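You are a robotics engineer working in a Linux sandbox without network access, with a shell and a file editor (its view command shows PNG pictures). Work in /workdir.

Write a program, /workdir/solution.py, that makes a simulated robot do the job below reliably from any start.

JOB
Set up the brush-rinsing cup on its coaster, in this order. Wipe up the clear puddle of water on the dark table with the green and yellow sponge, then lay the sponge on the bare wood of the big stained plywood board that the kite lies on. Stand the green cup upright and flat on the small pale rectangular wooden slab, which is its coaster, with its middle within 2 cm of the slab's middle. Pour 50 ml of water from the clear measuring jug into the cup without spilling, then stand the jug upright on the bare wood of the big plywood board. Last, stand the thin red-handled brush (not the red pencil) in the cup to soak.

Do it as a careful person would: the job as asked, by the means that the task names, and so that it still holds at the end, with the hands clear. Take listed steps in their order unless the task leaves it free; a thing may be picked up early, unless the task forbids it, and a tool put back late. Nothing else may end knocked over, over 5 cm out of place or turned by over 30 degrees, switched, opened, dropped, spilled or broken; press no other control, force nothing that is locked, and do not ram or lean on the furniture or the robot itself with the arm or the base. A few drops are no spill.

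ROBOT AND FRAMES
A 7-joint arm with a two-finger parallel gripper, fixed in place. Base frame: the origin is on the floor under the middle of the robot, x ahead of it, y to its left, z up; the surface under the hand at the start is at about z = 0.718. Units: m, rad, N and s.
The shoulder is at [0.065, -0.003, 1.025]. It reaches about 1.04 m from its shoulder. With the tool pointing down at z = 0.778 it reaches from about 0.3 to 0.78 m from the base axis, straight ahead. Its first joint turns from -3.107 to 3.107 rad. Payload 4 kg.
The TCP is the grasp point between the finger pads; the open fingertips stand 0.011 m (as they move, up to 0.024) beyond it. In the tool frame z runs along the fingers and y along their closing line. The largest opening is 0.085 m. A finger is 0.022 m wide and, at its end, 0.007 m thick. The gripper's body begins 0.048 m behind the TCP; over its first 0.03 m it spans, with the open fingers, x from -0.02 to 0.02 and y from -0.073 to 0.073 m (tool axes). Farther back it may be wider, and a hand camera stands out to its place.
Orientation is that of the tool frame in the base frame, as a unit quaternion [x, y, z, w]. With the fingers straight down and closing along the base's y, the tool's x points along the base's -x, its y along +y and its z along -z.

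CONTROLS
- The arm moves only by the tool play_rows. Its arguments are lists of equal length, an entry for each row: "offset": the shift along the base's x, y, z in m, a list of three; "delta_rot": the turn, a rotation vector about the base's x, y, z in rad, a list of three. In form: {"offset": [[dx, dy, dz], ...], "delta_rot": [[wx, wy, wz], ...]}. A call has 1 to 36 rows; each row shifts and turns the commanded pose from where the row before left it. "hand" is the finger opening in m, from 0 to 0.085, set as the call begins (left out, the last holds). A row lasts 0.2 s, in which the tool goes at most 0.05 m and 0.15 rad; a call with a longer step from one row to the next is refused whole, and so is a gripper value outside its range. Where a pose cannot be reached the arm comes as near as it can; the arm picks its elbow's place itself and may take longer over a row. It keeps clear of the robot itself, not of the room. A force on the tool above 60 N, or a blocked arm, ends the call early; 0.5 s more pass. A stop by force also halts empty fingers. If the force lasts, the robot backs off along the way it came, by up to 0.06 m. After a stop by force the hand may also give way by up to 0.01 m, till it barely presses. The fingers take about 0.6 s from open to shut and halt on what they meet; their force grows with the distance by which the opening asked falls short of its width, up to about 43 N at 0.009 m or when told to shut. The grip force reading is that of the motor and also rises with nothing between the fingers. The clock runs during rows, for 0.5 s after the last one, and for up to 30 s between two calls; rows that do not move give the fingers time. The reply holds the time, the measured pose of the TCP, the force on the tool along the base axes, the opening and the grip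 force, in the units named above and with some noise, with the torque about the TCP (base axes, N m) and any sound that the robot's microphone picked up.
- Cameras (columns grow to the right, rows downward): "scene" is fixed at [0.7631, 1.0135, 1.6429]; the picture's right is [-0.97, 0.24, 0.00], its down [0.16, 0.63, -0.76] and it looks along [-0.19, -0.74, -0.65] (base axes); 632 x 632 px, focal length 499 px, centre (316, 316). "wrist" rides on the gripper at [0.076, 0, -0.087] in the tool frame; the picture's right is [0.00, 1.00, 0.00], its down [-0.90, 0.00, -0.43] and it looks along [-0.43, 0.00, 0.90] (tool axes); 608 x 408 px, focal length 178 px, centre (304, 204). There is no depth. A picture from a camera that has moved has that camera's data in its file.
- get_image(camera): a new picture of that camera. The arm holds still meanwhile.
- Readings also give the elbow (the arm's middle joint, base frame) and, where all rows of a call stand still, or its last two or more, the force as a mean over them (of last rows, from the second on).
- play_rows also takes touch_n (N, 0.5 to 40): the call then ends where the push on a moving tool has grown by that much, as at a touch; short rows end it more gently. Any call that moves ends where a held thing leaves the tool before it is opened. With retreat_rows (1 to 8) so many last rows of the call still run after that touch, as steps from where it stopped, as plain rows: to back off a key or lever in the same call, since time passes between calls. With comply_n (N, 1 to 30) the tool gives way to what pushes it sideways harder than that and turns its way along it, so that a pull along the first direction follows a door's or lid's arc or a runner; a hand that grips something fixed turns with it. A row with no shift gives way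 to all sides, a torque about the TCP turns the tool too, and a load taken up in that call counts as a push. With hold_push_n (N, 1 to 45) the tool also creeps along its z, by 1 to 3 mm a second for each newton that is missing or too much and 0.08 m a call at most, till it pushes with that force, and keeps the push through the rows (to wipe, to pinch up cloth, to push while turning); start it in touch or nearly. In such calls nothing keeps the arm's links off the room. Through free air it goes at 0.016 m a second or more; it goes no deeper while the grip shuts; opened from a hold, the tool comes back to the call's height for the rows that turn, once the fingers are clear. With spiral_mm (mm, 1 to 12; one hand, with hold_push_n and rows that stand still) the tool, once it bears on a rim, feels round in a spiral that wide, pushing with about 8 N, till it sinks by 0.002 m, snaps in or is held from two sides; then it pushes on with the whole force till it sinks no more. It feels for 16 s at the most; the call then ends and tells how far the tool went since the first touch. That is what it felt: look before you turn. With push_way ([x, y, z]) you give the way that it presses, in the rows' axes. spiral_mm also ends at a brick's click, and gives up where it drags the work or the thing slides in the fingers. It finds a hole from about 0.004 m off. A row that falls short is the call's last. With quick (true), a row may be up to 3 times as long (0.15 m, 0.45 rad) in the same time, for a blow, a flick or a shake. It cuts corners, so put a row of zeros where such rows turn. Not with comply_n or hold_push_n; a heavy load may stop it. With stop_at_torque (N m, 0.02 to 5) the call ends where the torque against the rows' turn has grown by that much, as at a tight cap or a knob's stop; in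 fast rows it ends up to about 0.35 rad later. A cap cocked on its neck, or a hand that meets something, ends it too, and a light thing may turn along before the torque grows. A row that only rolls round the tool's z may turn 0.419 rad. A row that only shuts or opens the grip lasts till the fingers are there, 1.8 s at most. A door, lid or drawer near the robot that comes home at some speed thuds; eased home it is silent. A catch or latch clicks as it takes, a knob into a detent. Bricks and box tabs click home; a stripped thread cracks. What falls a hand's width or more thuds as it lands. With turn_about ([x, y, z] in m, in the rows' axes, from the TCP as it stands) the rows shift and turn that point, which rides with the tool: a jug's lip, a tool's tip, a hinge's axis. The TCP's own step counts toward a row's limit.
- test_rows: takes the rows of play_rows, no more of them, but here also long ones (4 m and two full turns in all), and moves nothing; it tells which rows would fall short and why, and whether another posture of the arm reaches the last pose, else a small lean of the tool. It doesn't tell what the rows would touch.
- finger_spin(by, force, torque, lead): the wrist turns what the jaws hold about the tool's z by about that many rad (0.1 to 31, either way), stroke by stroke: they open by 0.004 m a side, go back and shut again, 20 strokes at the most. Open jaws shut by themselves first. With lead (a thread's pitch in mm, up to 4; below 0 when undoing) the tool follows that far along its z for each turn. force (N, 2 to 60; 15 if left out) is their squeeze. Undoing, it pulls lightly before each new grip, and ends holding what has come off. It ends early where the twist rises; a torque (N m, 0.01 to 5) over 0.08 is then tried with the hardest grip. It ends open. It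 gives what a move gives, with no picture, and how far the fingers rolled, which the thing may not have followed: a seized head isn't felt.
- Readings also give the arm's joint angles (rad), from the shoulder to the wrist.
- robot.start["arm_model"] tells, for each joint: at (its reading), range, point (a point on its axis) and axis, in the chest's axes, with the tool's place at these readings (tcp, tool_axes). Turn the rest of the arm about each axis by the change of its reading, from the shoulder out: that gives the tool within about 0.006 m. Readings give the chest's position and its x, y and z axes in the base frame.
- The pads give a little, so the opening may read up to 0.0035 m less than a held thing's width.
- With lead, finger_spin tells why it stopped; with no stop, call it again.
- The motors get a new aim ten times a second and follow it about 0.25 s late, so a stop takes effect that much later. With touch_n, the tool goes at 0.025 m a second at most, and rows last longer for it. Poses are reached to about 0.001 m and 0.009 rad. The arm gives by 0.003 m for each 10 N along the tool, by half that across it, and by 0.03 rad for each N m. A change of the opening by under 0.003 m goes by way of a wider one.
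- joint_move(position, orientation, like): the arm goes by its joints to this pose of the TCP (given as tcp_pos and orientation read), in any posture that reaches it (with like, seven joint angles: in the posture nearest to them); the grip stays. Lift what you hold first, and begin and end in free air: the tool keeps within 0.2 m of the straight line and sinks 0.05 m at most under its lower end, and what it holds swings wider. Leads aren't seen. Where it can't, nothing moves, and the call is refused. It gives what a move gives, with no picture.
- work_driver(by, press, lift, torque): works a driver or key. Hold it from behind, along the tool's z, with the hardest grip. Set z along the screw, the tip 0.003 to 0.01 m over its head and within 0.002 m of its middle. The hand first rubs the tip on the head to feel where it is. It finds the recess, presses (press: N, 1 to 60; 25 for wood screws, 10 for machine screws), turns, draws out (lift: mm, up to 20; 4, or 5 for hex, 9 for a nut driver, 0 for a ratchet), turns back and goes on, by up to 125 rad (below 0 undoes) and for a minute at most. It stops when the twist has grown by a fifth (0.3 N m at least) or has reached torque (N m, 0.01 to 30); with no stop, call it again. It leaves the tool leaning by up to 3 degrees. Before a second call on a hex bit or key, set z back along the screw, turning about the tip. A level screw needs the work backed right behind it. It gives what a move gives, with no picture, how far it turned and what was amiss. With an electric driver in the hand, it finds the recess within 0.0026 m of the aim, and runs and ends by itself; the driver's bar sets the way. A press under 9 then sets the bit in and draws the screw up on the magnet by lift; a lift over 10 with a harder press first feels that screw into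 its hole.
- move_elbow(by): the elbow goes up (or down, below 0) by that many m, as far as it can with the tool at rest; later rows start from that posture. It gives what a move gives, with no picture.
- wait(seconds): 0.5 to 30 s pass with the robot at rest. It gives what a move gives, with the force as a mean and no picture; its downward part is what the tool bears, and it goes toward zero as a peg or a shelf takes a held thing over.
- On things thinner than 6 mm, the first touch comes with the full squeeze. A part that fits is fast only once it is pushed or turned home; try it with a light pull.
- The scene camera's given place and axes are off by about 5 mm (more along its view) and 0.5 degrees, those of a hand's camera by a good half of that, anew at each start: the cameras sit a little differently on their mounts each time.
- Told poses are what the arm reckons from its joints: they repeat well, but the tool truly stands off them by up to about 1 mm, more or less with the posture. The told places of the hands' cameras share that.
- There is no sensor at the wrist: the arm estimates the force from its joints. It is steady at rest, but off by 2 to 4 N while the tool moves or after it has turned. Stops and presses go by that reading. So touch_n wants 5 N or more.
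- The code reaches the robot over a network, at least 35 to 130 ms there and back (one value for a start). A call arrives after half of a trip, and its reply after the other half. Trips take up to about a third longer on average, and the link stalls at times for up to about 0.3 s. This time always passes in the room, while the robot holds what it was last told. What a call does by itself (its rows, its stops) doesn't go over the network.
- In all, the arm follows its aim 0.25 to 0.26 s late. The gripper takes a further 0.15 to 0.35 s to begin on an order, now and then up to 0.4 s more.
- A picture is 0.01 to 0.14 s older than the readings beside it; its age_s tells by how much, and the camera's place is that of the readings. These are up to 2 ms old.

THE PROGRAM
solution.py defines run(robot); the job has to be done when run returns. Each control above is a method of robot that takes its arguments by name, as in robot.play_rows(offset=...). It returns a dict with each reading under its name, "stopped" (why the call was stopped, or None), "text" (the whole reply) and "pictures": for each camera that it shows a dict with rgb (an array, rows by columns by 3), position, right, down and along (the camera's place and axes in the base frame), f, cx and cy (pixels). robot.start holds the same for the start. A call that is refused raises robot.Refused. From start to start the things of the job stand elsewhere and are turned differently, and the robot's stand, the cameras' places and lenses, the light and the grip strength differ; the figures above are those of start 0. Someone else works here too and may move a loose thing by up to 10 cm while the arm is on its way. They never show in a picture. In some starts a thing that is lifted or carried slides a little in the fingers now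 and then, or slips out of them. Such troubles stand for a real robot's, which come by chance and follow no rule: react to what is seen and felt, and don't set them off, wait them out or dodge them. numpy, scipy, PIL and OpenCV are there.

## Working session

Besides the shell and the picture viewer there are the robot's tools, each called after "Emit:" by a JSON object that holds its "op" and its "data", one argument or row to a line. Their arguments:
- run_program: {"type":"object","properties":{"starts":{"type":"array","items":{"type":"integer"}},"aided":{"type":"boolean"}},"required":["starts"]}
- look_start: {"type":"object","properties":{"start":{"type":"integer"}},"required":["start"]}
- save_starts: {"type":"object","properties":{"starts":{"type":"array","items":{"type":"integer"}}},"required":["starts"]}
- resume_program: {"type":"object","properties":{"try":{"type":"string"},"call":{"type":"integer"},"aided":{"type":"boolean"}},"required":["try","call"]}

Start 0 reads:
t: 0.0
tcp_pos: [0.2808, 0.3635, 1.0595]
orientation: [0.0, 1.0, -0.001, 0.0]
contact_force: [0.0, 0.0, 0.0]
ft_torque: [0.0, 0.0, 0.0]
finger_gap: 0.0851
finger_force: 0.1
joint angles: [0.995, 0.284, -0.037, 1.48, 0.01, 1.381, 2.11]
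elbow: [0.1291, 0.0957, 1.4289]
chest position: [0.0001, -0.0001, 1.0248]
chest axes: [[1.0, 0.0, 0.0], [0.0, 1.0, 0.0], [0.0, 0.0, 1.0]]
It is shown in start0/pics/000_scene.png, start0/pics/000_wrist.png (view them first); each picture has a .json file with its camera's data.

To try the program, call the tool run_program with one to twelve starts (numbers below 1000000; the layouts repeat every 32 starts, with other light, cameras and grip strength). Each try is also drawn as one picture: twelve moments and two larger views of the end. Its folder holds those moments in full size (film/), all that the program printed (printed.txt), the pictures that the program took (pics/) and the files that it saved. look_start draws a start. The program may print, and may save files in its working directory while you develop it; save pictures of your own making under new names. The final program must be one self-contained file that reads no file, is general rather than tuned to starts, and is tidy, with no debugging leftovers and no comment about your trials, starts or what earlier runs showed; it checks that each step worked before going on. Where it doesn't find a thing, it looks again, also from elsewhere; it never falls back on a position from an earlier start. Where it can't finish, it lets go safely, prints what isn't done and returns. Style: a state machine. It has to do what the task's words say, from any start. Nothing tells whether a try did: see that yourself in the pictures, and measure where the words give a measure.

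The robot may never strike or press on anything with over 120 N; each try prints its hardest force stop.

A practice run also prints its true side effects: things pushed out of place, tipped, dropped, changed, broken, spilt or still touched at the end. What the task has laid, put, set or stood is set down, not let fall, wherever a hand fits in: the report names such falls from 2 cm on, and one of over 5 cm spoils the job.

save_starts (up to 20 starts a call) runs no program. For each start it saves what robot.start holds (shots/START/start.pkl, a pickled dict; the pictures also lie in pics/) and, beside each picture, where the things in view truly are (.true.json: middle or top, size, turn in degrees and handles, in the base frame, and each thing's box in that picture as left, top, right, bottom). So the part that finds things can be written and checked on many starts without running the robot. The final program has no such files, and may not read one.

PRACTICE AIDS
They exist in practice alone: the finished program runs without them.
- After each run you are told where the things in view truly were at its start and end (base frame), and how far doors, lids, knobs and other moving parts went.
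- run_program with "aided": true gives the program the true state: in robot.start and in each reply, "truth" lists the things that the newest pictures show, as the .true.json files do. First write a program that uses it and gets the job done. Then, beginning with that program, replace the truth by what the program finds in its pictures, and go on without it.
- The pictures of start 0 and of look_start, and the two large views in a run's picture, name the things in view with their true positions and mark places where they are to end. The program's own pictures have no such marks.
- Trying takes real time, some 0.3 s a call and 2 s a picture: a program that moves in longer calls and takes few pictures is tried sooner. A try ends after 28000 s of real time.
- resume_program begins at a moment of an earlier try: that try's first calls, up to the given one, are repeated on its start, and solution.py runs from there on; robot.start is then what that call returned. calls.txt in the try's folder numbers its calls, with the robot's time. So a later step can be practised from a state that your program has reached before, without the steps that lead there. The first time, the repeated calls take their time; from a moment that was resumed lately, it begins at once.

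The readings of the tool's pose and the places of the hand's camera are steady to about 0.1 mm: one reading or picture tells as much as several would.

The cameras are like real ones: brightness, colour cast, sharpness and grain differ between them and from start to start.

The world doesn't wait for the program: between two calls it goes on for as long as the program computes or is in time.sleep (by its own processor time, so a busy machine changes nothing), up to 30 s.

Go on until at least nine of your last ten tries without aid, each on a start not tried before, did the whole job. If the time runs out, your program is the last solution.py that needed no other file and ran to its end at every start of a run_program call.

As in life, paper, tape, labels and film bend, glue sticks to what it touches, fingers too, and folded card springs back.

```bash
cd /workdir && ls -laR . | head -50 && cat start0/pics/*.json && nproc && free -g && python3 -c "import cv2, scipy, numpy; print(cv2.__version__, scipy.__version__, numpy.__version__)"; python3 --version
```

```text
.:
total 16
drwxr-xr-x  4 agent agent 4096 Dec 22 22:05 .
drwxr-xr-x 22 root  root  4096 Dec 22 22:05 ..
drwxr-xr-x  2 agent agent 4096 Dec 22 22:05 pics
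drwxr-xr-x  3 agent agent 4096 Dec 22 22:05 start0

./pics:
total 8
drwxr-xr-x 2 agent agent 4096 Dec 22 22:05 .
drwxr-xr-x 4 agent agent 4096 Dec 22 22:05 ..

./start0:
total 12
drwxr-xr-x 3 agent agent 4096 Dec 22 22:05 .
drwxr-xr-x 4 agent agent 4096 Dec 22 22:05 ..
drwxr-xr-x 2 agent agent 4096 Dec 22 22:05 pics

./start0/pics:
total 980
drwxr-xr-x 2 agent agent   4096 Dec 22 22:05 .
drwxr-xr-x 3 agent agent   4096 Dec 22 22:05 ..
-rw-r--r-- 1 agent agent    198 Jan  1  1970 000_scene.json
-rw-r--r-- 1 agent agent 601173 Jan  1  1970 000_scene.png
-rw-r--r-- 1 agent agent    195 Jan  1  1970 000_wrist.json
-rw-r--r-- 1 agent agent 382296 Jan  1  1970 000_wrist.png
{"position": [0.7631, 1.0135, 1.6429], "right": [-0.9696, 0.2446, 0.0], "down": [0.1583, 0.6275, -0.7623], "along": [-0.1865, -0.7392, -0.6472], "f": 498.6, "cx": 316.0, "cy": 316.0, "age_s": 0.042}{"position": [0.2053, 0.3639, 1.1462], "right": [0.0012, 1.0, -0.0021], "down": [0.9032, -0.0002, 0.429], "along": [0.429, -0.0024, -0.9032], "f": 177.8, "cx": 304.0, "cy": 204.0, "age_s": 0.022}2
               total        used        free      shared  buff/cache   available
Mem:               3           0           3           0           0           3
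Swap:              0           0           0
4.12.0 1.16.1 2.3.5
Python 3.13.15
```

View /workdir/start0/pics/000_scene.png

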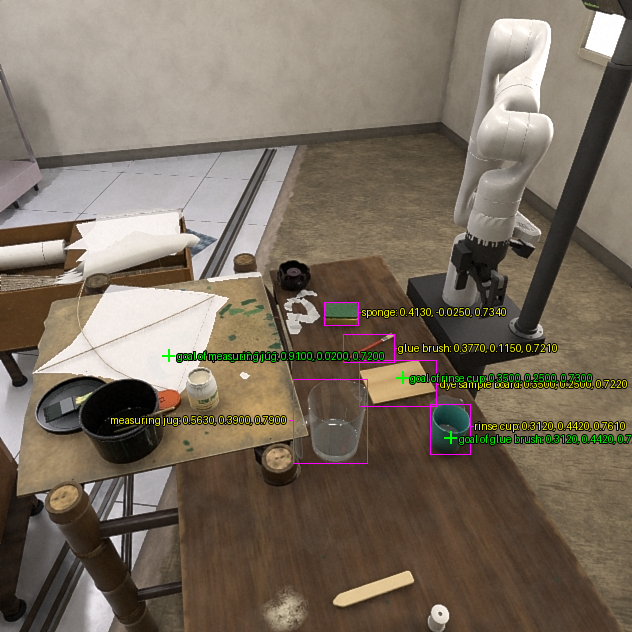

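View /workdir/start0/pics/000_wrist.png

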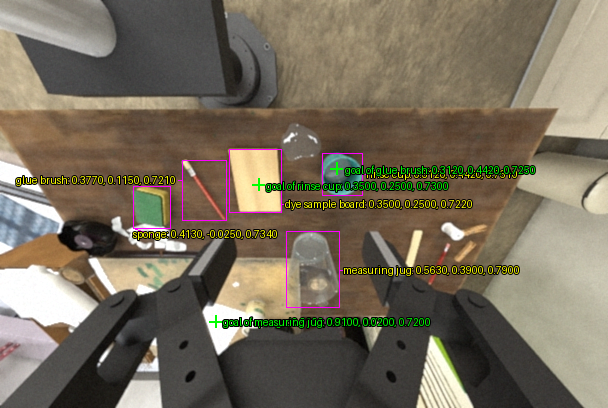

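Emit:
{"op": "save_starts", "data": {
  "starts": [0,1,2,3,4,5,6,7,8,9,10,11,12,13,14,15,16,17,18,19]
}}

```text
shots/0: start.pkl, pics/000_scene.true.json, pics/000_wrist.true.json
shots/1: start.pkl, pics/000_scene.true.json, pics/000_wrist.true.json
shots/2: start.pkl, pics/000_scene.true.json, pics/000_wrist.true.json
shots/3: start.pkl, pics/000_scene.true.json, pics/000_wrist.true.json
shots/4: start.pkl, pics/000_scene.true.json, pics/000_wrist.true.json
shots/5: start.pkl, pics/000_scene.true.json, pics/000_wrist.true.json
shots/6: start.pkl, pics/000_scene.true.json, pics/000_wrist.true.json
shots/7: start.pkl, pics/000_scene.true.json, pics/000_wrist.true.json
shots/8: start.pkl, pics/000_scene.true.json, pics/000_wrist.true.json
shots/9: start.pkl, pics/000_scene.true.json, pics/000_wrist.true.json
shots/10: start.pkl, pics/000_scene.true.json, pics/000_wrist.true.json
shots/11: start.pkl, pics/000_scene.true.json, pics/000_wrist.true.json
shots/12: start.pkl, pics/000_scene.true.json, pics/000_wrist.true.json
shots/13: start.pkl, pics/000_scene.true.json, pics/000_wrist.true.json
shots/14: start.pkl, pics/000_scene.true.json, pics/000_wrist.true.json
shots/15: start.pkl, pics/000_scene.true.json, pics/000_wrist.true.json
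shots/16: start.pkl, pics/000_scene.true.json, pics/000_wrist.true.json
shots/17: start.pkl, pics/000_scene.true.json, pics/000_wrist.true.json
shots/18: start.pkl, pics/000_scene.true.json, pics/000_wrist.true.json
shots/19: start.pkl, pics/000_scene.true.json, pics/000_wrist.true.json
```

Emit:
{"op": "save_starts", "data": {
  "starts": [20,21,22,23,24,25,26,27,28,29,30,31,32,33,34,35,36,37,38,39]
}}

```text
shots/20: start.pkl, pics/000_scene.true.json, pics/000_wrist.true.json
shots/21: start.pkl, pics/000_scene.true.json, pics/000_wrist.true.json
shots/22: start.pkl, pics/000_scene.true.json, pics/000_wrist.true.json
shots/23: start.pkl, pics/000_scene.true.json, pics/000_wrist.true.json
shots/24: start.pkl, pics/000_scene.true.json, pics/000_wrist.true.json
shots/25: start.pkl, pics/000_scene.true.json, pics/000_wrist.true.json
shots/26: start.pkl, pics/000_scene.true.json, pics/000_wrist.true.json
shots/27: start.pkl, pics/000_scene.true.json, pics/000_wrist.true.json
shots/28: start.pkl, pics/000_scene.true.json, pics/000_wrist.true.json
shots/29: start.pkl, pics/000_scene.true.json, pics/000_wrist.true.json
shots/30: start.pkl, pics/000_scene.true.json, pics/000_wrist.true.json
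shots/31: start.pkl, pics/000_scene.true.json, pics/000_wrist.true.json
shots/32: start.pkl, pics/000_scene.true.json, pics/000_wrist.true.json
shots/33: start.pkl, pics/000_scene.true.json, pics/000_wrist.true.json
shots/34: start.pkl, pics/000_scene.true.json, pics/000_wrist.true.json
shots/35: start.pkl, pics/000_scene.true.json, pics/000_wrist.true.json
shots/36: start.pkl, pics/000_scene.true.json, pics/000_wrist.true.json
shots/37: start.pkl, pics/000_scene.true.json, pics/000_wrist.true.json
shots/38: start.pkl, pics/000_scene.true.json, pics/000_wrist.true.json
shots/39: start.pkl, pics/000_scene.true.json, pics/000_wrist.true.json
```

```bash
cd /workdir && ls shots/0 shots/0/pics && cat shots/0/pics/*.true.json && python3 -c "
import pickle
d=pickle.load(open('shots/0/start.pkl','rb'))
for k,v in d.items():
    if k=='pictures':
        for c,p in v.items():
            print(c,{a:(b if a!='rgb' else (b.shape,b.dtype)) for a,b in p.items()})
    else: print(k,repr(v))
"; pip list 2>/dev/null
```

```text
shots/0:
pics
start.pkl

shots/0/pics:
000_scene.json
000_scene.png
000_scene.true.json
000_wrist.json
000_wrist.png
000_wrist.true.json
{"time_s": 0.0, "things": [{"name": "sponge", "centre": [0.413, -0.025, 0.734], "corners": [[0.464, -0.009, 0.735], [0.378, 0.016, 0.721], [0.362, -0.041, 0.735], [0.448, -0.066, 0.747]], "top_z": 0.75, "box": [324, 302, 358, 325]}, {"name": "plywood work board", "top": [0.91, 0.02, 0.72], "size": [0.64, 0.6], "yaw": -90.0}, {"name": "rinse cup", "centre": [0.312, 0.442, 0.761], "size": [0.078, 0.076, 0.085], "yaw": -170.0, "tilt": 0, "foot_top_z": [0.718, 0.803], "box": [430, 404, 470, 454]}, {"name": "dye sample board", "centre": [0.35, 0.25, 0.722], "size": [0.11, 0.16, 0.009], "yaw": -90.0, "tilt": 0, "foot_top_z": [0.718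, 0.727], "box": [359, 360, 436, 406]}, {"name": "measuring jug", "centre": [0.563, 0.39, 0.79], "size": [0.173, 0.12, 0.145], "yaw": 20.0, "tilt": 0, "foot_top_z": [0.718, 0.863], "handles": [[0.638, 0.417, 0.798]], "box": [293, 379, 367, 463]}, {"name": "glue brush", "centre": [0.377, 0.115, 0.721], "size": [0.173, 0.013, 0.007], "yaw": -158.0, "tilt": 0, "foot_top_z": [0.718, 0.725], "box": [343, 334, 394, 362]}]}{"time_s": 0.0, "things": [{"name": "sponge", "centre": [0.413, -0.025, 0.734], "corners": [[0.464, -0.009, 0.735], [0.378, 0.016, 0.721], [0.362, -0.041, 0.735], [0.448, -0.066, 0.747]], "top_z": 0.75, "box": [133, 186, 170, 228]}, {"name": "plywood work board", "top": [0.91, 0.02, 0.72], "size": [0.64, 0.6], "yaw": -90.0}, {"name": "rinse cup", "centre": [0.312, 0.442, 0.761], "size": [0.078, 0.076, 0.085], "yaw": -170.0, "tilt": 0, "foot_top_z": [0.718, 0.803], "box": [322, 153, 362, 195]}, {"name": "dye sample board", "centre": [0.35, 0.25, 0.722], "size": [0.11, 0.16, 0.009], "yaw": -90.0, "tilt": 0, "foot_top_z": [0.718, 0.727], "box": [229, 149, 281, 212]}, {"name": "measuring jug", "centre": [0.563, 0.39, 0.79], "size": [0.173, 0.12, 0.145], "yaw": 20.0, "tilt": 0, "foot_top_z": [0.718, 0.863], "handles": [[0.638, 0.417, 0.798]], "box": [286, 231, 339, 307]}, {"name": "glue brush", "centre": [0.377, 0.115, 0.721], "size": [0.173, 0.013, 0.007], "yaw": -158.0, "tilt": 0, "foot_top_z": [0.718, 0.725], "box": [182, 160, 226, 220]}]}stopped None
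text 't: 0.0\ntcp_pos: [0.2808, 0.3635, 1.0595]\norientation: [0.0, 1.0, -0.001, 0.0]\ncontact_force: [0.0, 0.0, 0.0]\nft_torque: [0.0, 0.0, 0.0]\nfinger_gap: 0.0851\nfinger_force: 0.1\njoint angles: [0.995, 0.284, -0.037, 1.48, 0.01, 1.381, 2.11]\nelbow: [0.1291, 0.0957, 1.4289]\nchest position: [0.0001, -0.0001, 1.0248]\nchest axes: [[1.0, 0.0, 0.0], [0.0, 1.0, 0.0], [0.0, 0.0, 1.0]]'
t 0.0
tcp_pos [0.2808, 0.3635, 1.0595]
orientation [0.0, 1.0, -0.001, 0.0]
contact_force [0.0, 0.0, 0.0]
ft_torque [0.0, 0.0, 0.0]
finger_gap 0.0851
finger_force 0.1
joint angles [0.995, 0.284, -0.037, 1.48, 0.01, 1.381, 2.11]
elbow [0.1291, 0.0957, 1.4289]
chest position [0.0001, -0.0001, 1.0248]
chest axes [[1.0, 0.0, 0.0], [0.0, 1.0, 0.0], [0.0, 0.0, 1.0]]
scene {'position': array([0.7631, 1.0135, 1.6429]), 'right': array([-0.9696,  0.2446,  0.    ]), 'down': array([ 0.1583,  0.6275, -0.7623]), 'along': array([-0.1865, -0.7392, -0.6472]), 'f': 498.6, 'cx': 316.0, 'cy': 316.0, 'age_s': 0.042, 'rgb': ((632, 632, 3), dtype('uint8'))}
wrist {'position': array([0.2053, 0.3639, 1.1462]), 'right': array([ 0.0012,  1.    , -0.0021]), 'down': array([ 9.032e-01, -2.000e-04,  4.290e-01]), 'along': array([ 0.429 , -0.0024, -0.9032]), 'f': 177.8, 'cx': 304.0, 'cy': 204.0, 'age_s': 0.022, 'rgb': ((408, 608, 3), dtype('uint8'))}
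arm_model {'at': [0.99519, 0.28379, -0.03595, 1.47952, 0.0103, 1.38021, 2.1094], 'range': [[-3.05433, 3.05433], [-2.19911, 2.19911], [-3.05433, 3.05433], [0.03491, 2.53073], [-3.05433, 3.05433], [-2.04204, 2.04204], [-3.05433, 3.05433]], 'point': [[0.06, 0.0, -0.1284], [0.0645, -0.0029, 0.0], [0.1019, 0.043, 0.202], [0.1285, 0.0957, 0.404], [0.2281, 0.2746, 0.3642], [0.2813, 0.3639, 0.344], [0.281, 0.3637, 0.1765]], 'axis': [[0.0, 0.0, 1.0], [-0.8389, 0.5443, 0.0], [-0.1524, -0.2349, -0.96], [-0.8571, 0.515, 0.0101], [-0.5039, -0.8423, 0.1911], [-0.8582, 0.5134, 0.0], [0.0008, 0.0015, 1.0]], 'slides': [False, False, False, False, False, False, False], 'tcp': [0.2809, 0.3635, 0.0345], 'tool_axes': [[-1.0, 0.0005, 0.0008], [0.0005, 1.0, -0.0015], [-0.0008, -0.0015, -1.0]]}
```

```bash
cd /workdir && mkdir -p dev && cat > dev/common.py <<'E'
import pickle, json, numpy as np, cv2
def load(s):
    d=pickle.load(open(f'/workdir/shots/{s}/start.pkl','rb'))
    t={}
    for c in ('wrist','scene'):
        for th in json.load(open(f'/workdir/shots/{s}/pics/000_{c}.true.json'))['things']:
            t.setdefault(th['name'],th)
    return d,t
def save(n,im): cv2.imwrite('/workdir/dev/'+n,im[...,::-1] if im.ndim==3 else im)
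def tile(ims,nc):
    ims=list(ims)
    while len(ims)%nc: ims.append(np.zeros_like(ims[0]))
    return np.vstack([np.hstack(ims[i:i+nc]) for i in range(0,len(ims),nc)])
E
cd dev && python3 -c "
from common import *
for s in range(40):
    d,t=load(s)
    print(s,d['tcp_pos'],d['chest position'],d['pictures']['scene']['position'],d['pictures']['scene']['f'],d['pictures']['wrist']['f'])
    for n,th in t.items(): print('    ',n,{k:v for k,v in th.items() if k not in('name','box','corners','tilt')})
" | head -150
python3 -c "
from common import *
for k in range(4):
    save(f'w{k}.png',tile([load(s)[0]['pictures']['wrist']['rgb'] for s in range(k*9,k*9+9)],3))
    save(f's{k}.png',tile([load(s)[0]['pictures']['scene']['rgb'] for s in range(k*9,k*9+9)],3))
"
```

```text
0 [0.2808, 0.3635, 1.0595] [0.0001, -0.0001, 1.0248] [0.7631 1.0135 1.6429] 498.6 177.8
     sponge {'centre': [0.413, -0.025, 0.734], 'top_z': 0.75}
     plywood work board {'top': [0.91, 0.02, 0.72], 'size': [0.64, 0.6], 'yaw': -90.0}
     rinse cup {'centre': [0.312, 0.442, 0.761], 'size': [0.078, 0.076, 0.085], 'yaw': -170.0, 'foot_top_z': [0.718, 0.803]}
     dye sample board {'centre': [0.35, 0.25, 0.722], 'size': [0.11, 0.16, 0.009], 'yaw': -90.0, 'foot_top_z': [0.718, 0.727]}
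     measuring jug {'centre': [0.563, 0.39, 0.79], 'size': [0.173, 0.12, 0.145], 'yaw': 20.0, 'foot_top_z': [0.718, 0.863], 'handles': [[0.638, 0.417, 0.798]]}
     glue brush {'centre': [0.377, 0.115, 0.721], 'size': [0.173, 0.013, 0.007], 'yaw': -158.0, 'foot_top_z': [0.718, 0.725]}
1 [0.2394, 0.3925, 1.0946] [-0.0001, -0.0001, 1.0247] [1.0922 0.6465 1.9344] 499.9 177.8
     sponge {'centre': [0.413, -0.164, 0.734], 'top_z': 0.75}
     plywood work board {'top': [0.91, -0.08, 0.72], 'size': [0.64, 0.6], 'yaw': -90.0}
     rinse cup {'centre': [0.32, 0.35, 0.761], 'size': [0.078, 0.076, 0.085], 'yaw': -90.0, 'foot_top_z': [0.718, 0.803]}
     dye sample board {'centre': [0.35, 0.15, 0.722], 'size': [0.11, 0.16, 0.009], 'yaw': -90.0, 'foot_top_z': [0.718, 0.727]}
     measuring jug {'centre': [0.379, 0.492, 0.79], 'size': [0.173, 0.12, 0.145], 'yaw': -95.0, 'foot_top_z': [0.718, 0.863], 'handles': [[0.372, 0.412, 0.798]]}
     glue brush {'centre': [0.489, 0.051, 0.721], 'size': [0.173, 0.013, 0.007], 'yaw': 16.0, 'foot_top_z': [0.718, 0.725]}
2 [0.3882, 0.2119, 1.1258] [0.0001, -0.0001, 1.0249] [1.149  0.8448 1.7255] 499.7 177.8
     sponge {'centre': [0.352, -0.165, 0.734], 'top_z': 0.75}
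     plywood work board {'top': [0.91, -0.03, 0.72], 'size': [0.64, 0.6], 'yaw': -90.0}
     rinse cup {'centre': [0.32, 0.4, 0.761], 'size': [0.078, 0.076, 0.085], 'yaw': -90.0, 'foot_top_z': [0.718, 0.803]}
     dye sample board {'centre': [0.35, 0.2, 0.722], 'size': [0.11, 0.16, 0.009], 'yaw': -90.0, 'foot_top_z': [0.718, 0.727]}
     measuring jug {'centre': [0.555, 0.447, 0.79], 'size': [0.173, 0.12, 0.145], 'yaw': 32.0, 'foot_top_z': [0.718, 0.863], 'handles': [[0.623, 0.49, 0.798]]}
     glue brush {'centre': [0.452, 0.015, 0.721], 'size': [0.173, 0.013, 0.007], 'yaw': -57.0, 'foot_top_z': [0.718, 0.725]}
3 [0.1963, 0.3211, 1.1205] [-0.0, 0.0001, 1.0249] [0.03   1.2303 1.7261] 868.2 177.8
     sponge {'centre': [0.35, -0.009, 0.734], 'top_z': 0.75}
     plywood work board {'top': [0.91, -0.03, 0.72], 'size': [0.64, 0.6], 'yaw': -90.0}
     rinse cup {'centre': [0.32, 0.4, 0.761], 'size': [0.078, 0.076, 0.085], 'yaw': -90.0, 'foot_top_z': [0.718, 0.803]}
     dye sample board {'centre': [0.368, 0.205, 0.722], 'size': [0.11, 0.16, 0.009], 'yaw': -179.0, 'foot_top_z': [0.718, 0.727]}
     measuring jug {'centre': [0.448, 0.407, 0.79], 'size': [0.173, 0.12, 0.145], 'yaw': -90.0, 'foot_top_z': [0.718, 0.863], 'handles': [[0.447, 0.327, 0.798]]}
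     glue brush {'centre': [0.35, -0.116, 0.721], 'size': [0.173, 0.013, 0.007], 'yaw': -178.0, 'foot_top_z': [0.718, 0.725]}
4 [0.4345, -0.1328, 1.0788] [-0.0001, 0.0, 1.0248] [1.2192 0.4546 1.8665] 498.3 177.8
     sponge {'centre': [0.408, -0.119, 0.734], 'top_z': 0.75}
     plywood work board {'top': [0.91, -0.03, 0.72], 'size': [0.64, 0.6], 'yaw': -90.0}
     rinse cup {'centre': [0.326, 0.391, 0.761], 'size': [0.078, 0.076, 0.085], 'yaw': 103.0, 'foot_top_z': [0.718, 0.803]}
     dye sample board {'centre': [0.35, 0.2, 0.722], 'size': [0.11, 0.16, 0.009], 'yaw': -90.0, 'foot_top_z': [0.718, 0.727]}
     measuring jug {'centre': [0.548, 0.3, 0.79], 'size': [0.173, 0.12, 0.145], 'yaw': -39.0, 'foot_top_z': [0.718, 0.863], 'handles': [[0.611, 0.25, 0.798]]}
     glue brush {'centre': [0.451, -0.007, 0.721], 'size': [0.173, 0.013, 0.007], 'yaw': 2.0, 'foot_top_z': [0.718, 0.725]}
     paper offcut {'centre': [0.49, -0.137, 0.72], 'top_z': 0.725, 'own_corners': [[0.468, -0.098, 0.718], [0.478, -0.15, 0.722], [0.507, -0.18, 0.718], [0.499, -0.076, 0.718]], 'lies_open': 1.0}
     line spool {'centre': [0.505, -0.278, 0.738], 'size': [0.042, 0.042, 0.04], 'yaw': -70.0, 'foot_top_z': [0.718, 0.758]}
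     small open bag {'centre': [0.505, -0.278, 0.734], 'top_z': 0.768}
5 [0.3697, 0.0711, 1.133] [0.0, -0.0, 1.0248] [ 0.5947 -0.6854  1.7421] 462.1 177.8
     sponge {'centre': [0.342, 0.035, 0.734], 'top_z': 0.75}
     plywood work board {'top': [0.91, 0.07, 0.72], 'size': [0.64, 0.6], 'yaw': -90.0}
     rinse cup {'centre': [0.326, 0.498, 0.761], 'size': [0.078, 0.076, 0.085], 'yaw': -82.0, 'foot_top_z': [0.718, 0.803]}
     dye sample board {'centre': [0.348, 0.291, 0.722], 'size': [0.11, 0.16, 0.009], 'yaw': 27.0, 'foot_top_z': [0.718, 0.727]}
     measuring jug {'centre': [0.561, 0.381, 0.792], 'size': [0.173, 0.12, 0.145], 'yaw': 59.0, 'foot_top_z': [0.717, 0.866], 'handles': [[0.602, 0.45, 0.8]]}
     glue brush {'centre': [0.527, 0.174, 0.721], 'size': [0.173, 0.013, 0.007], 'yaw': 47.0, 'foot_top_z': [0.718, 0.725]}
     paper offcut {'centre': [0.49, -0.037, 0.72], 'top_z': 0.725, 'own_corners': [[0.468, 0.002, 0.718], [0.478, -0.05, 0.722], [0.507, -0.08, 0.718], [0.499, 0.024, 0.718]], 'lies_open': 1.0}
6 [0.4185, -0.191, 1.1156] [-0.0001, -0.0, 1.0246] [0.7874 0.9369 1.6979] 498.9 177.8
     sponge {'centre': [0.306, -0.237, 0.734], 'top_z': 0.75}
     plywood work board {'top': [0.91, -0.08, 0.72], 'size': [0.64, 0.6], 'yaw': -90.0}
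     rinse cup {'centre': [0.32, 0.35, 0.761], 'size': [0.078, 0.076, 0.085], 'yaw': -90.0, 'foot_top_z': [0.718, 0.803]}
     dye sample board {'centre': [0.35, 0.15, 0.722], 'size': [0.11, 0.16, 0.009], 'yaw': -90.0, 'foot_top_z': [0.718, 0.727]}
     measuring jug {'centre': [0.549, 0.366, 0.79], 'size': [0.173, 0.12, 0.145], 'yaw': 94.0, 'foot_top_z': [0.718, 0.863], 'handles': [[0.543, 0.447, 0.798]]}
     glue brush {'centre': [0.351, -0.079, 0.721], 'size': [0.173, 0.013, 0.007], 'yaw': -162.0, 'foot_top_z': [0.718, 0.725]}
     paper offcut {'centre': [0.49, -0.187, 0.72], 'top_z': 0.725, 'own_corners': [[0.468, -0.148, 0.718], [0.478, -0.2, 0.722], [0.507, -0.23, 0.718], [0.499, -0.126, 0.718]], 'lies_open': 1.0}
     line spool {'centre': [0.505, -0.328, 0.738], 'size': [0.042, 0.042, 0.04], 'yaw': -70.0, 'foot_top_z': [0.718, 0.758]}
     small open bag {'centre': [0.505, -0.328, 0.734], 'top_z': 0.768}
7 [0.4495, -0.097, 1.0644] [0.0, -0.0001, 1.0248] [0.5583 0.9049 1.9094] 562.0 177.8
     sponge {'centre': [0.322, -0.103, 0.734], 'top_z': 0.75}
     plywood work board {'top': [0.91, 0.07, 0.72], 'size': [0.64, 0.6], 'yaw': -90.0}
     rinse cup {'centre': [0.32, 0.5, 0.761], 'size': [0.078, 0.076, 0.085], 'yaw': -90.0, 'foot_top_z': [0.718, 0.803]}
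     dye sample board {'centre': [0.345, 0.288, 0.722], 'size': [0.11, 0.16, 0.009], 'yaw': -135.0, 'foot_top_z': [0.718, 0.727]}
     measuring jug {'centre': [0.483, 0.599, 0.79], 'size': [0.173, 0.12, 0.145], 'yaw': 9.0, 'foot_top_z': [0.718, 0.863], 'handles': [[0.563, 0.612, 0.798]]}
     glue brush {'centre': [0.353, 0.025, 0.721], 'size': [0.173, 0.013, 0.007], 'yaw': -1.0, 'foot_top_z': [0.718, 0.725]}
     line spool {'centre': [0.505, -0.178, 0.738], 'size': [0.042, 0.042, 0.04], 'yaw': -70.0, 'foot_top_z': [0.718, 0.758]}
     small open bag {'centre': [0.505, -0.178, 0.734], 'top_z': 0.768}
     paper offcut {'centre': [0.485, -0.108, 0.72], 'top_z': 0.724, 'own_corners': [[0.449, -0.094, 0.718], [0.46, -0.12, 0.718], [0.494, -0.123, 0.721], [0.518, -0.095, 0.718]], 'lies_open': 1.0}
     paper strip {'centre': [0.683, -0.25, 0.72], 'top_z': 0.72, 'own_corners': [[0.598, -0.232, 0.72], [0.601, -0.257, 0.72], [0.77, -0.261, 0.72], [0.763, -0.24, 0.72]], 'lies_open': 1.0}
8 [0.3501, 0.2716, 1.0709] [0.0, 0.0, 1.0249] [0.0493 0.6496 1.8728] 678.6 177.8
     sponge {'centre': [0.26, -0.094, 0.734], 'top_z': 0.75}
     plywood work board {'top': [0.91, 0.02, 0.72], 'size': [0.64, 0.6], 'yaw': -90.0}
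     rinse cup {'centre': [0.32, 0.45, 0.761], 'size': [0.078, 0.076, 0.085], 'yaw': -90.0, 'foot_top_z': [0.718, 0.803]}
     dye sample board {'centre': [0.36, 0.248, 0.722], 'size': [0.11, 0.16, 0.009], 'yaw': 0.0, 'foot_top_z': [0.718, 0.727]}
     measuring jug {'centre': [0.553, 0.504, 0.79], 'size': [0.173, 0.12, 0.145], 'yaw': -17.0, 'foot_top_z': [0.718, 0.863], 'handles': [[0.63, 0.481, 0.798]]}
     glue brush {'centre': [0.385, -0.013, 0.721], 'size': [0.173, 0.013, 0.007], 'yaw': 128.0, 'foot_top_z': [0.718, 0.725]}
9 [0.4737, 0.2662, 1.082] [-0.0, -0.0, 1.0249] [1.5435 0.557  1.7013] 488.9 177.8
     sponge {'centre': [0.313, -0.025, 0.734], 'top_z': 0.75}
     plywood work board {'top': [0.91, 0.07, 0.72], 'size': [0.64, 0.6], 'yaw': -90.0}
     rinse cup {'centre': [0.327, 0.489, 0.761], 'size': [0.078, 0.076, 0.085], 'yaw': -129.0, 'foot_top_z': [0.718, 0.803]}
     dye sample board {'centre': [0.35, 0.3, 0.722], 'size': [0.11, 0.16, 0.009], 'yaw': -90.0, 'foot_top_z': [0.718, 0.727]}
     measuring jug {'centre': [0.29, 0.64, 0.79], 'size': [0.173, 0.12, 0.145], 'yaw': 164.0, 'foot_top_z': [0.718, 0.863], 'handles': [[0.213, 0.662, 0.798]]}
     glue brush {'centre': [0.288, 0.172, 0.721], 'size': [0.173, 0.013, 0.007], 'yaw': 152.0, 'foot_top_z': [0.718, 0.725]}
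     paper offcut {'centre': [0.552, 0.03, 0.719], 'top_z': 0.723, 'own_corners': [[0.532, 0.043, 0.723], [0.535, 0.006, 0.719], [0.567, -0.005, 0.718], [0.568, 0.054, 0.718]], 'lies_open': 1.0}
     paper scrap {'centre': [0.713, 0.183, 0.721], 'top_z': 0.722, 'own_corners': [[0.7, 0.187, 0.72], [0.715, 0.17, 0.72], [0.724, 0.176, 0.72], [0.712, 0.197, 0.72]], 'lies_open': 1.0}
10 [0.1912, 0.3238, 1.1119] [0.0002, 0.0001, 1.0249] [0.3992 1.397  1.7826] 803.3 177.8
     sponge {'centre': [0.282, -0.281, 0.734], 'top_z': 0.75}
     plywood work board {'top': [0.91, -0.08, 0.72], 'size': [0.64, 0.6], 'yaw': -90.0}
     rinse cup {'centre': [0.32, 0.35, 0.761], 'size': [0.078, 0.076, 0.085], 'yaw': -90.0, 'foot_top_z': [0.718, 0.803]}
     dye sample board {'centre': [0.336, 0.163, 0.722], 'size': [0.11, 0.16, 0.009], 'yaw': 138.0, 'foot_top_z': [0.718, 0.727]}
     measuring jug {'centre': [0.319, 0.487, 0.79], 'size': [0.173, 0.12, 0.145], 'yaw': -8.0, 'foot_top_z': [0.718, 0.863], 'handles': [[0.398, 0.475, 0.798]]}
     glue brush {'centre': [0.502, 0.009, 0.721], 'size': [0.173, 0.013, 0.007], 'yaw': 92.0, 'foot_top_z': [0.718, 0.725]}
11 [0.4354, 0.3252, 1.0745] [-0.0, 0.0, 1.0247] [1.6625 0.0309 2.1163] 703.7 177.8
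     sponge {'centre': [0.377, -0.066, 0.734], 'top_z': 0.75}
     plywood work board {'top': [0.91, -0.03, 0.72], 'size': [0.64, 0.6], 'yaw': -90.0}
     rinse cup {'centre': [0.32, 0.4, 0.761], 'size': [0.078, 0.076, 0.085], 'yaw': -90.0, 'foot_top_z': [0.718, 0.803]}
     dye sample board {'centre': [0.339, 0.213, 0.722], 'size': [0.11, 0.16, 0.009], 'yaw': 148.0, 'foot_top_z': [0.718, 0.727]}
     measuring jug {'centre': [0.357, 0.522, 0.79], 'size': [0.173, 0.12, 0.145], 'yaw': -1.0, 'foot_top_z': [0.718, 0.863], 'handles': [[0.437, 0.521, 0.798]]}
     glue brush {'centre': [0.553, 0.279, 0.721], 'size': [0.173, 0.013, 0.007], 'yaw': -102.0, 'foot_top_z': [0.718, 0.725]}
12 [0.348, 0.3006, 1.071] [0.0001, 0.0001, 1.025] [1.1975 0.5937 1.8802] 508.0 177.8
     sponge {'centre': [0.385, -0.116, 0.734], 'top_z': 0.75}
     plywood work board {'top': [0.91, -0.03, 0.72], 'size': [0.64, 0.6], 'yaw': -90.0}
     rinse cup {'centre': [0.326, 0.409, 0.761], 'size': [0.078, 0.076, 0.085], 'yaw': -72.0, 'foot_top_z': [0.718, 0.803]}
     dye sample board {'centre': [0.35, 0.2, 0.722], 'size': [0.11, 0.16, 0.009], 'yaw': -90.0, 'foot_top_z': [0.718, 0.727]}
     measuring jug {'centre': [0.461, 0.459, 0.79], 'size': [0.173, 0.12, 0.145], 'yaw': -84.0, 'foot_top_z': [0.718, 0.863], 'handles': [[0.469, 0.38, 0.798]]}
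     glue brush {'centre': [0.429, 0.109, 0.721], 'size': [0.173, 0.013, 0.007], 'yaw': -171.0, 'foot_top_z': [0.718, 0.725]}
13 [0.4278, 0.1691, 1.1181] [0.0001, 0.0001, 1.0247] [1.2713 0.7482 1.7936] 516.8 177.8
     sponge {'centre': [0.388, -0.023, 0.734], 'top_z': 0.75}
     plywood work board {'top': [0.91, 0.02, 0.72], 'size': [0.64, 0.6], 'yaw': -90.0}
     rinse cup {'centre': [0.32, 0.45, 0.761], 'size': [0.078, 0.076, 0.085], 'yaw': -90.0, 'foot_top_z': [0.718, 0.803]}
     dye sample board {'centre': [0.334, 0.261, 0.722], 'size': [0.11, 0.16, 0.009], 'yaw': -96.0, 'foot_top_z': [0.718, 0.727]}
     measuring jug {'centre': [0.54, 0.532, 0.79], 'size': [0.173, 0.12, 0.145], 'yaw': 116.0, 'foot_top_z': [0.718, 0.863], 'handles': [[0.505, 0.605, 0.798]]}
     glue brush {'centre': [0.523, 0.226, 0.722], 'size': [0.173, 0.013, 0.007], 'yaw': -20.0, 'foot_top_z': [0.718, 0.726]}
14 [0.4601, -0.0089, 1.0424] [0.0, -0.0, 1.0247] [1.5115 0.1004 1.7535] 543.2 177.8
     sponge {'centre': [0.394, -0.074, 0.734], 'top_z': 0.75}
     plywood work board {'top': [0.91, 0.07, 0.72], 'size': [0.64, 0.6], 'yaw': -90.0}
     rinse cup {'centre': [0.306, 0.487, 0.761], 'size': [0.078, 0.076, 0.085], 'yaw': 117.0, 'foot_top_z': [0.718, 0.803]}
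     dye sample board {'centre': [0.35, 0.3, 0.722], 'size': [0.11, 0.16, 0.009], 'yaw': -90.0, 'foot_top_z': [0.718, 0.727]}
     measuring jug {'centre': [0.539, 0.531, 0.79], 'size': [0.173, 0.12, 0.145], 'yaw': -101.0, 'foot_top_z': [0.718, 0.863], 'handles': [[0.524, 0.452, 0.798]]}
     glue brush {'centre': [0.325, 0.104, 0.721], 'size': [0.173, 0.013, 0.007], 'yaw': 80.0, 'foot_top_z': [0.718, 0.725]}
     paper offcut {'centre': [0.49, -0.037, 0.72], 'top_z': 0.725, 'own_corners': [[0.468, 0.002, 0.718], [0.478, -0.05, 0.722], [0.507, -0.08, 0.718], [0.499, 0.024, 0.718]], 'lies_open': 1.0}
     line spool {'centre': [0.505, -0.178, 0.738], 'size': [0.042, 0.042, 0.04], 'yaw': -70.0, 'foot_top_z': [0.718, 0.758]}
     small open bag {'centre': [0.505, -0.178, 0.734], 'top_z': 0.768}
15 [0.2371, 0.3941, 1.0569] [0.0001, 0.0001, 1.0248] [ 0.7632 -0.7667  1.836 ] 486.0 177.8
     sponge {'centre': [0.242, -0.192, 0.734], 'top_z': 0.75}
     plywood work board {'top': [0.91, -0.08, 0.72], 'size': [0.64, 0.6], 'yaw': -90.0}
     rinse cup {'centre': [0.327, 0.332, 0.761], 'size': [0.078, 0.076, 0.085], 'yaw': -155.0, 'foot_top_z': [0.718, 0.803]}
     dye sample board {'centre': [0.35, 0.15, 0.722], 'size': [0.11, 0.16, 0.009], 'yaw': -90.0, 'foot_top_z': [0.718, 0.727]}
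     measuring jug {'centre': [0.366, 0.528, 0.79], 'size': [0.173, 0.12, 0.145], 'yaw': 166.0, 'foot_top_z': [0.718, 0.863], 'handles': [[0.288, 0.547, 0.798]]}
     glue brush {'centre': [0.55, 0.062, 0.721], 'size': [0.173, 0.013, 0.007], 'yaw': 80.0, 'foot_top_z': [0.718, 0.725]}
16 [0.1657, 0.4292, 1.0814] [0.0002, -0.0, 1.0249] [1.3951 0.2112 1.8703] 577.9 177.8
     sponge {'centre': [0.38, 0.089, 0.734], 'top_z': 0.75}
     plywood work board {'top': [0.91, 0.07, 0.72], 'size': [0.64, 0.6], 'yaw': -90.0}
     rinse cup {'centre': [0.304, 0.501, 0.761], 'size': [0.078, 0.076, 0.085], 'yaw': 14.0, 'foot_top_z': [0.718, 0.803]}
     dye sample board {'centre': [0.35, 0.3, 0.722], 'size': [0.11, 0.16, 0.009], 'yaw': -90.0, 'foot_top_z': [0.718, 0.727]}
     measuring jug {'centre': [0.515, 0.576, 0.79], 'size': [0.173, 0.12, 0.145], 'yaw': -5.0, 'foot_top_z': [0.718, 0.863], 'handles': [[0.595, 0.569, 0.798]]}
     glue brush {'centre': [0.533, 0.287, 0.722], 'size': [0.173, 0.013, 0.007], 'yaw': 168.0, 'foot_top_z': [0.717, 0.727]}
17 [0.407, -0.1892, 1.1251] [-0.0, 0.0002, 1.025] [0.1052 0.8092 1.6524] 733.4 177.8
     sponge {'centre': [0.322, -0.203, 0.734], 'top_z': 0.75}
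     plywood work board {'top': [0.91, -0.03, 0.72], 'size': [0.64, 0.6], 'yaw': -90.0}
     rinse cup {'centre': [0.339, 0.404, 0.761], 'size': [0.078, 0.076, 0.085], 'yaw': 130.0, 'foot_top_z': [0.718, 0.803]}
     dye sample board {'centre': [0.35, 0.2, 0.722], 'size': [0.11, 0.16, 0.009], 'yaw': -90.0, 'foot_top_z': [0.718, 0.727]}
     measuring jug {'centre': [0.559, 0.284, 0.79], 'size': [0.173, 0.12, 0.145], 'yaw': 39.0, 'foot_top_z': [0.718, 0.863], 'handles': [[0.622, 0.334, 0.798]]}
     glue brush {'centre': [0.41, 0.014, 0.721], 'size': [0.173, 0.013, 0.007], 'yaw': 82.0, 'foot_top_z': [0.718, 0.725]}
     line spool {'centre': [0.505, -0.278, 0.738], 'size': [0.042, 0.042, 0.04], 'yaw': -70.0, 'foot_top_z': [0.718, 0.758]}
     paper offcut {'centre': [0.485, -0.208, 0.72], 'top_z': 0.724, 'own_corners': [[0.449, -0.194, 0.718], [0.46, -0.22, 0.718], [0.494, -0.223, 0.721], [0.518, -0.195, 0.718]], 'lies_open': 1.0}
     small open bag {'centre': [0.505, -0.278, 0.734], 'top_z': 0.768}
18 [0.3849, 0.3121, 1.0507] [-0.0001, -0.0, 1.0248] [ 1.4794 -0.1038  1.7721] 499.7 177.8
     sponge {'centre': [0.248, -0.2, 0.734], 'top_z': 0.75}
     plywood work board {'top': [0.91, -0.03, 0.72], 'size': [0.64, 0.6], 'yaw': -90.0}
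     rinse cup {'centre': [0.306, 0.399, 0.761], 'size': [0.078, 0.076, 0.085], 'yaw': -53.0, 'foot_top_z': [0.718, 0.803]}
     dye sample board {'centre': [0.35, 0.2, 0.722], 'size': [0.11, 0.16, 0.009], 'yaw': -90.0, 'foot_top_z': [0.718, 0.727]}Traceback (most recent call last):
  File "<string>", line 6, in <module>
    for n,th in t.items(): print('    ',n,{k:v for k,v in th.items() if k not in('name','box','corners','tilt')})
                           ~~~~~^^^^^^^^^^^^^^^^^^^^^^^^^^^^^^^^^^^^^^^^^^^^^^^^^^^^^^^^^^^^^^^^^^^^^^^^^^^^^^^^^
BrokenPipeError: [Errno 32] Broken pipe
```

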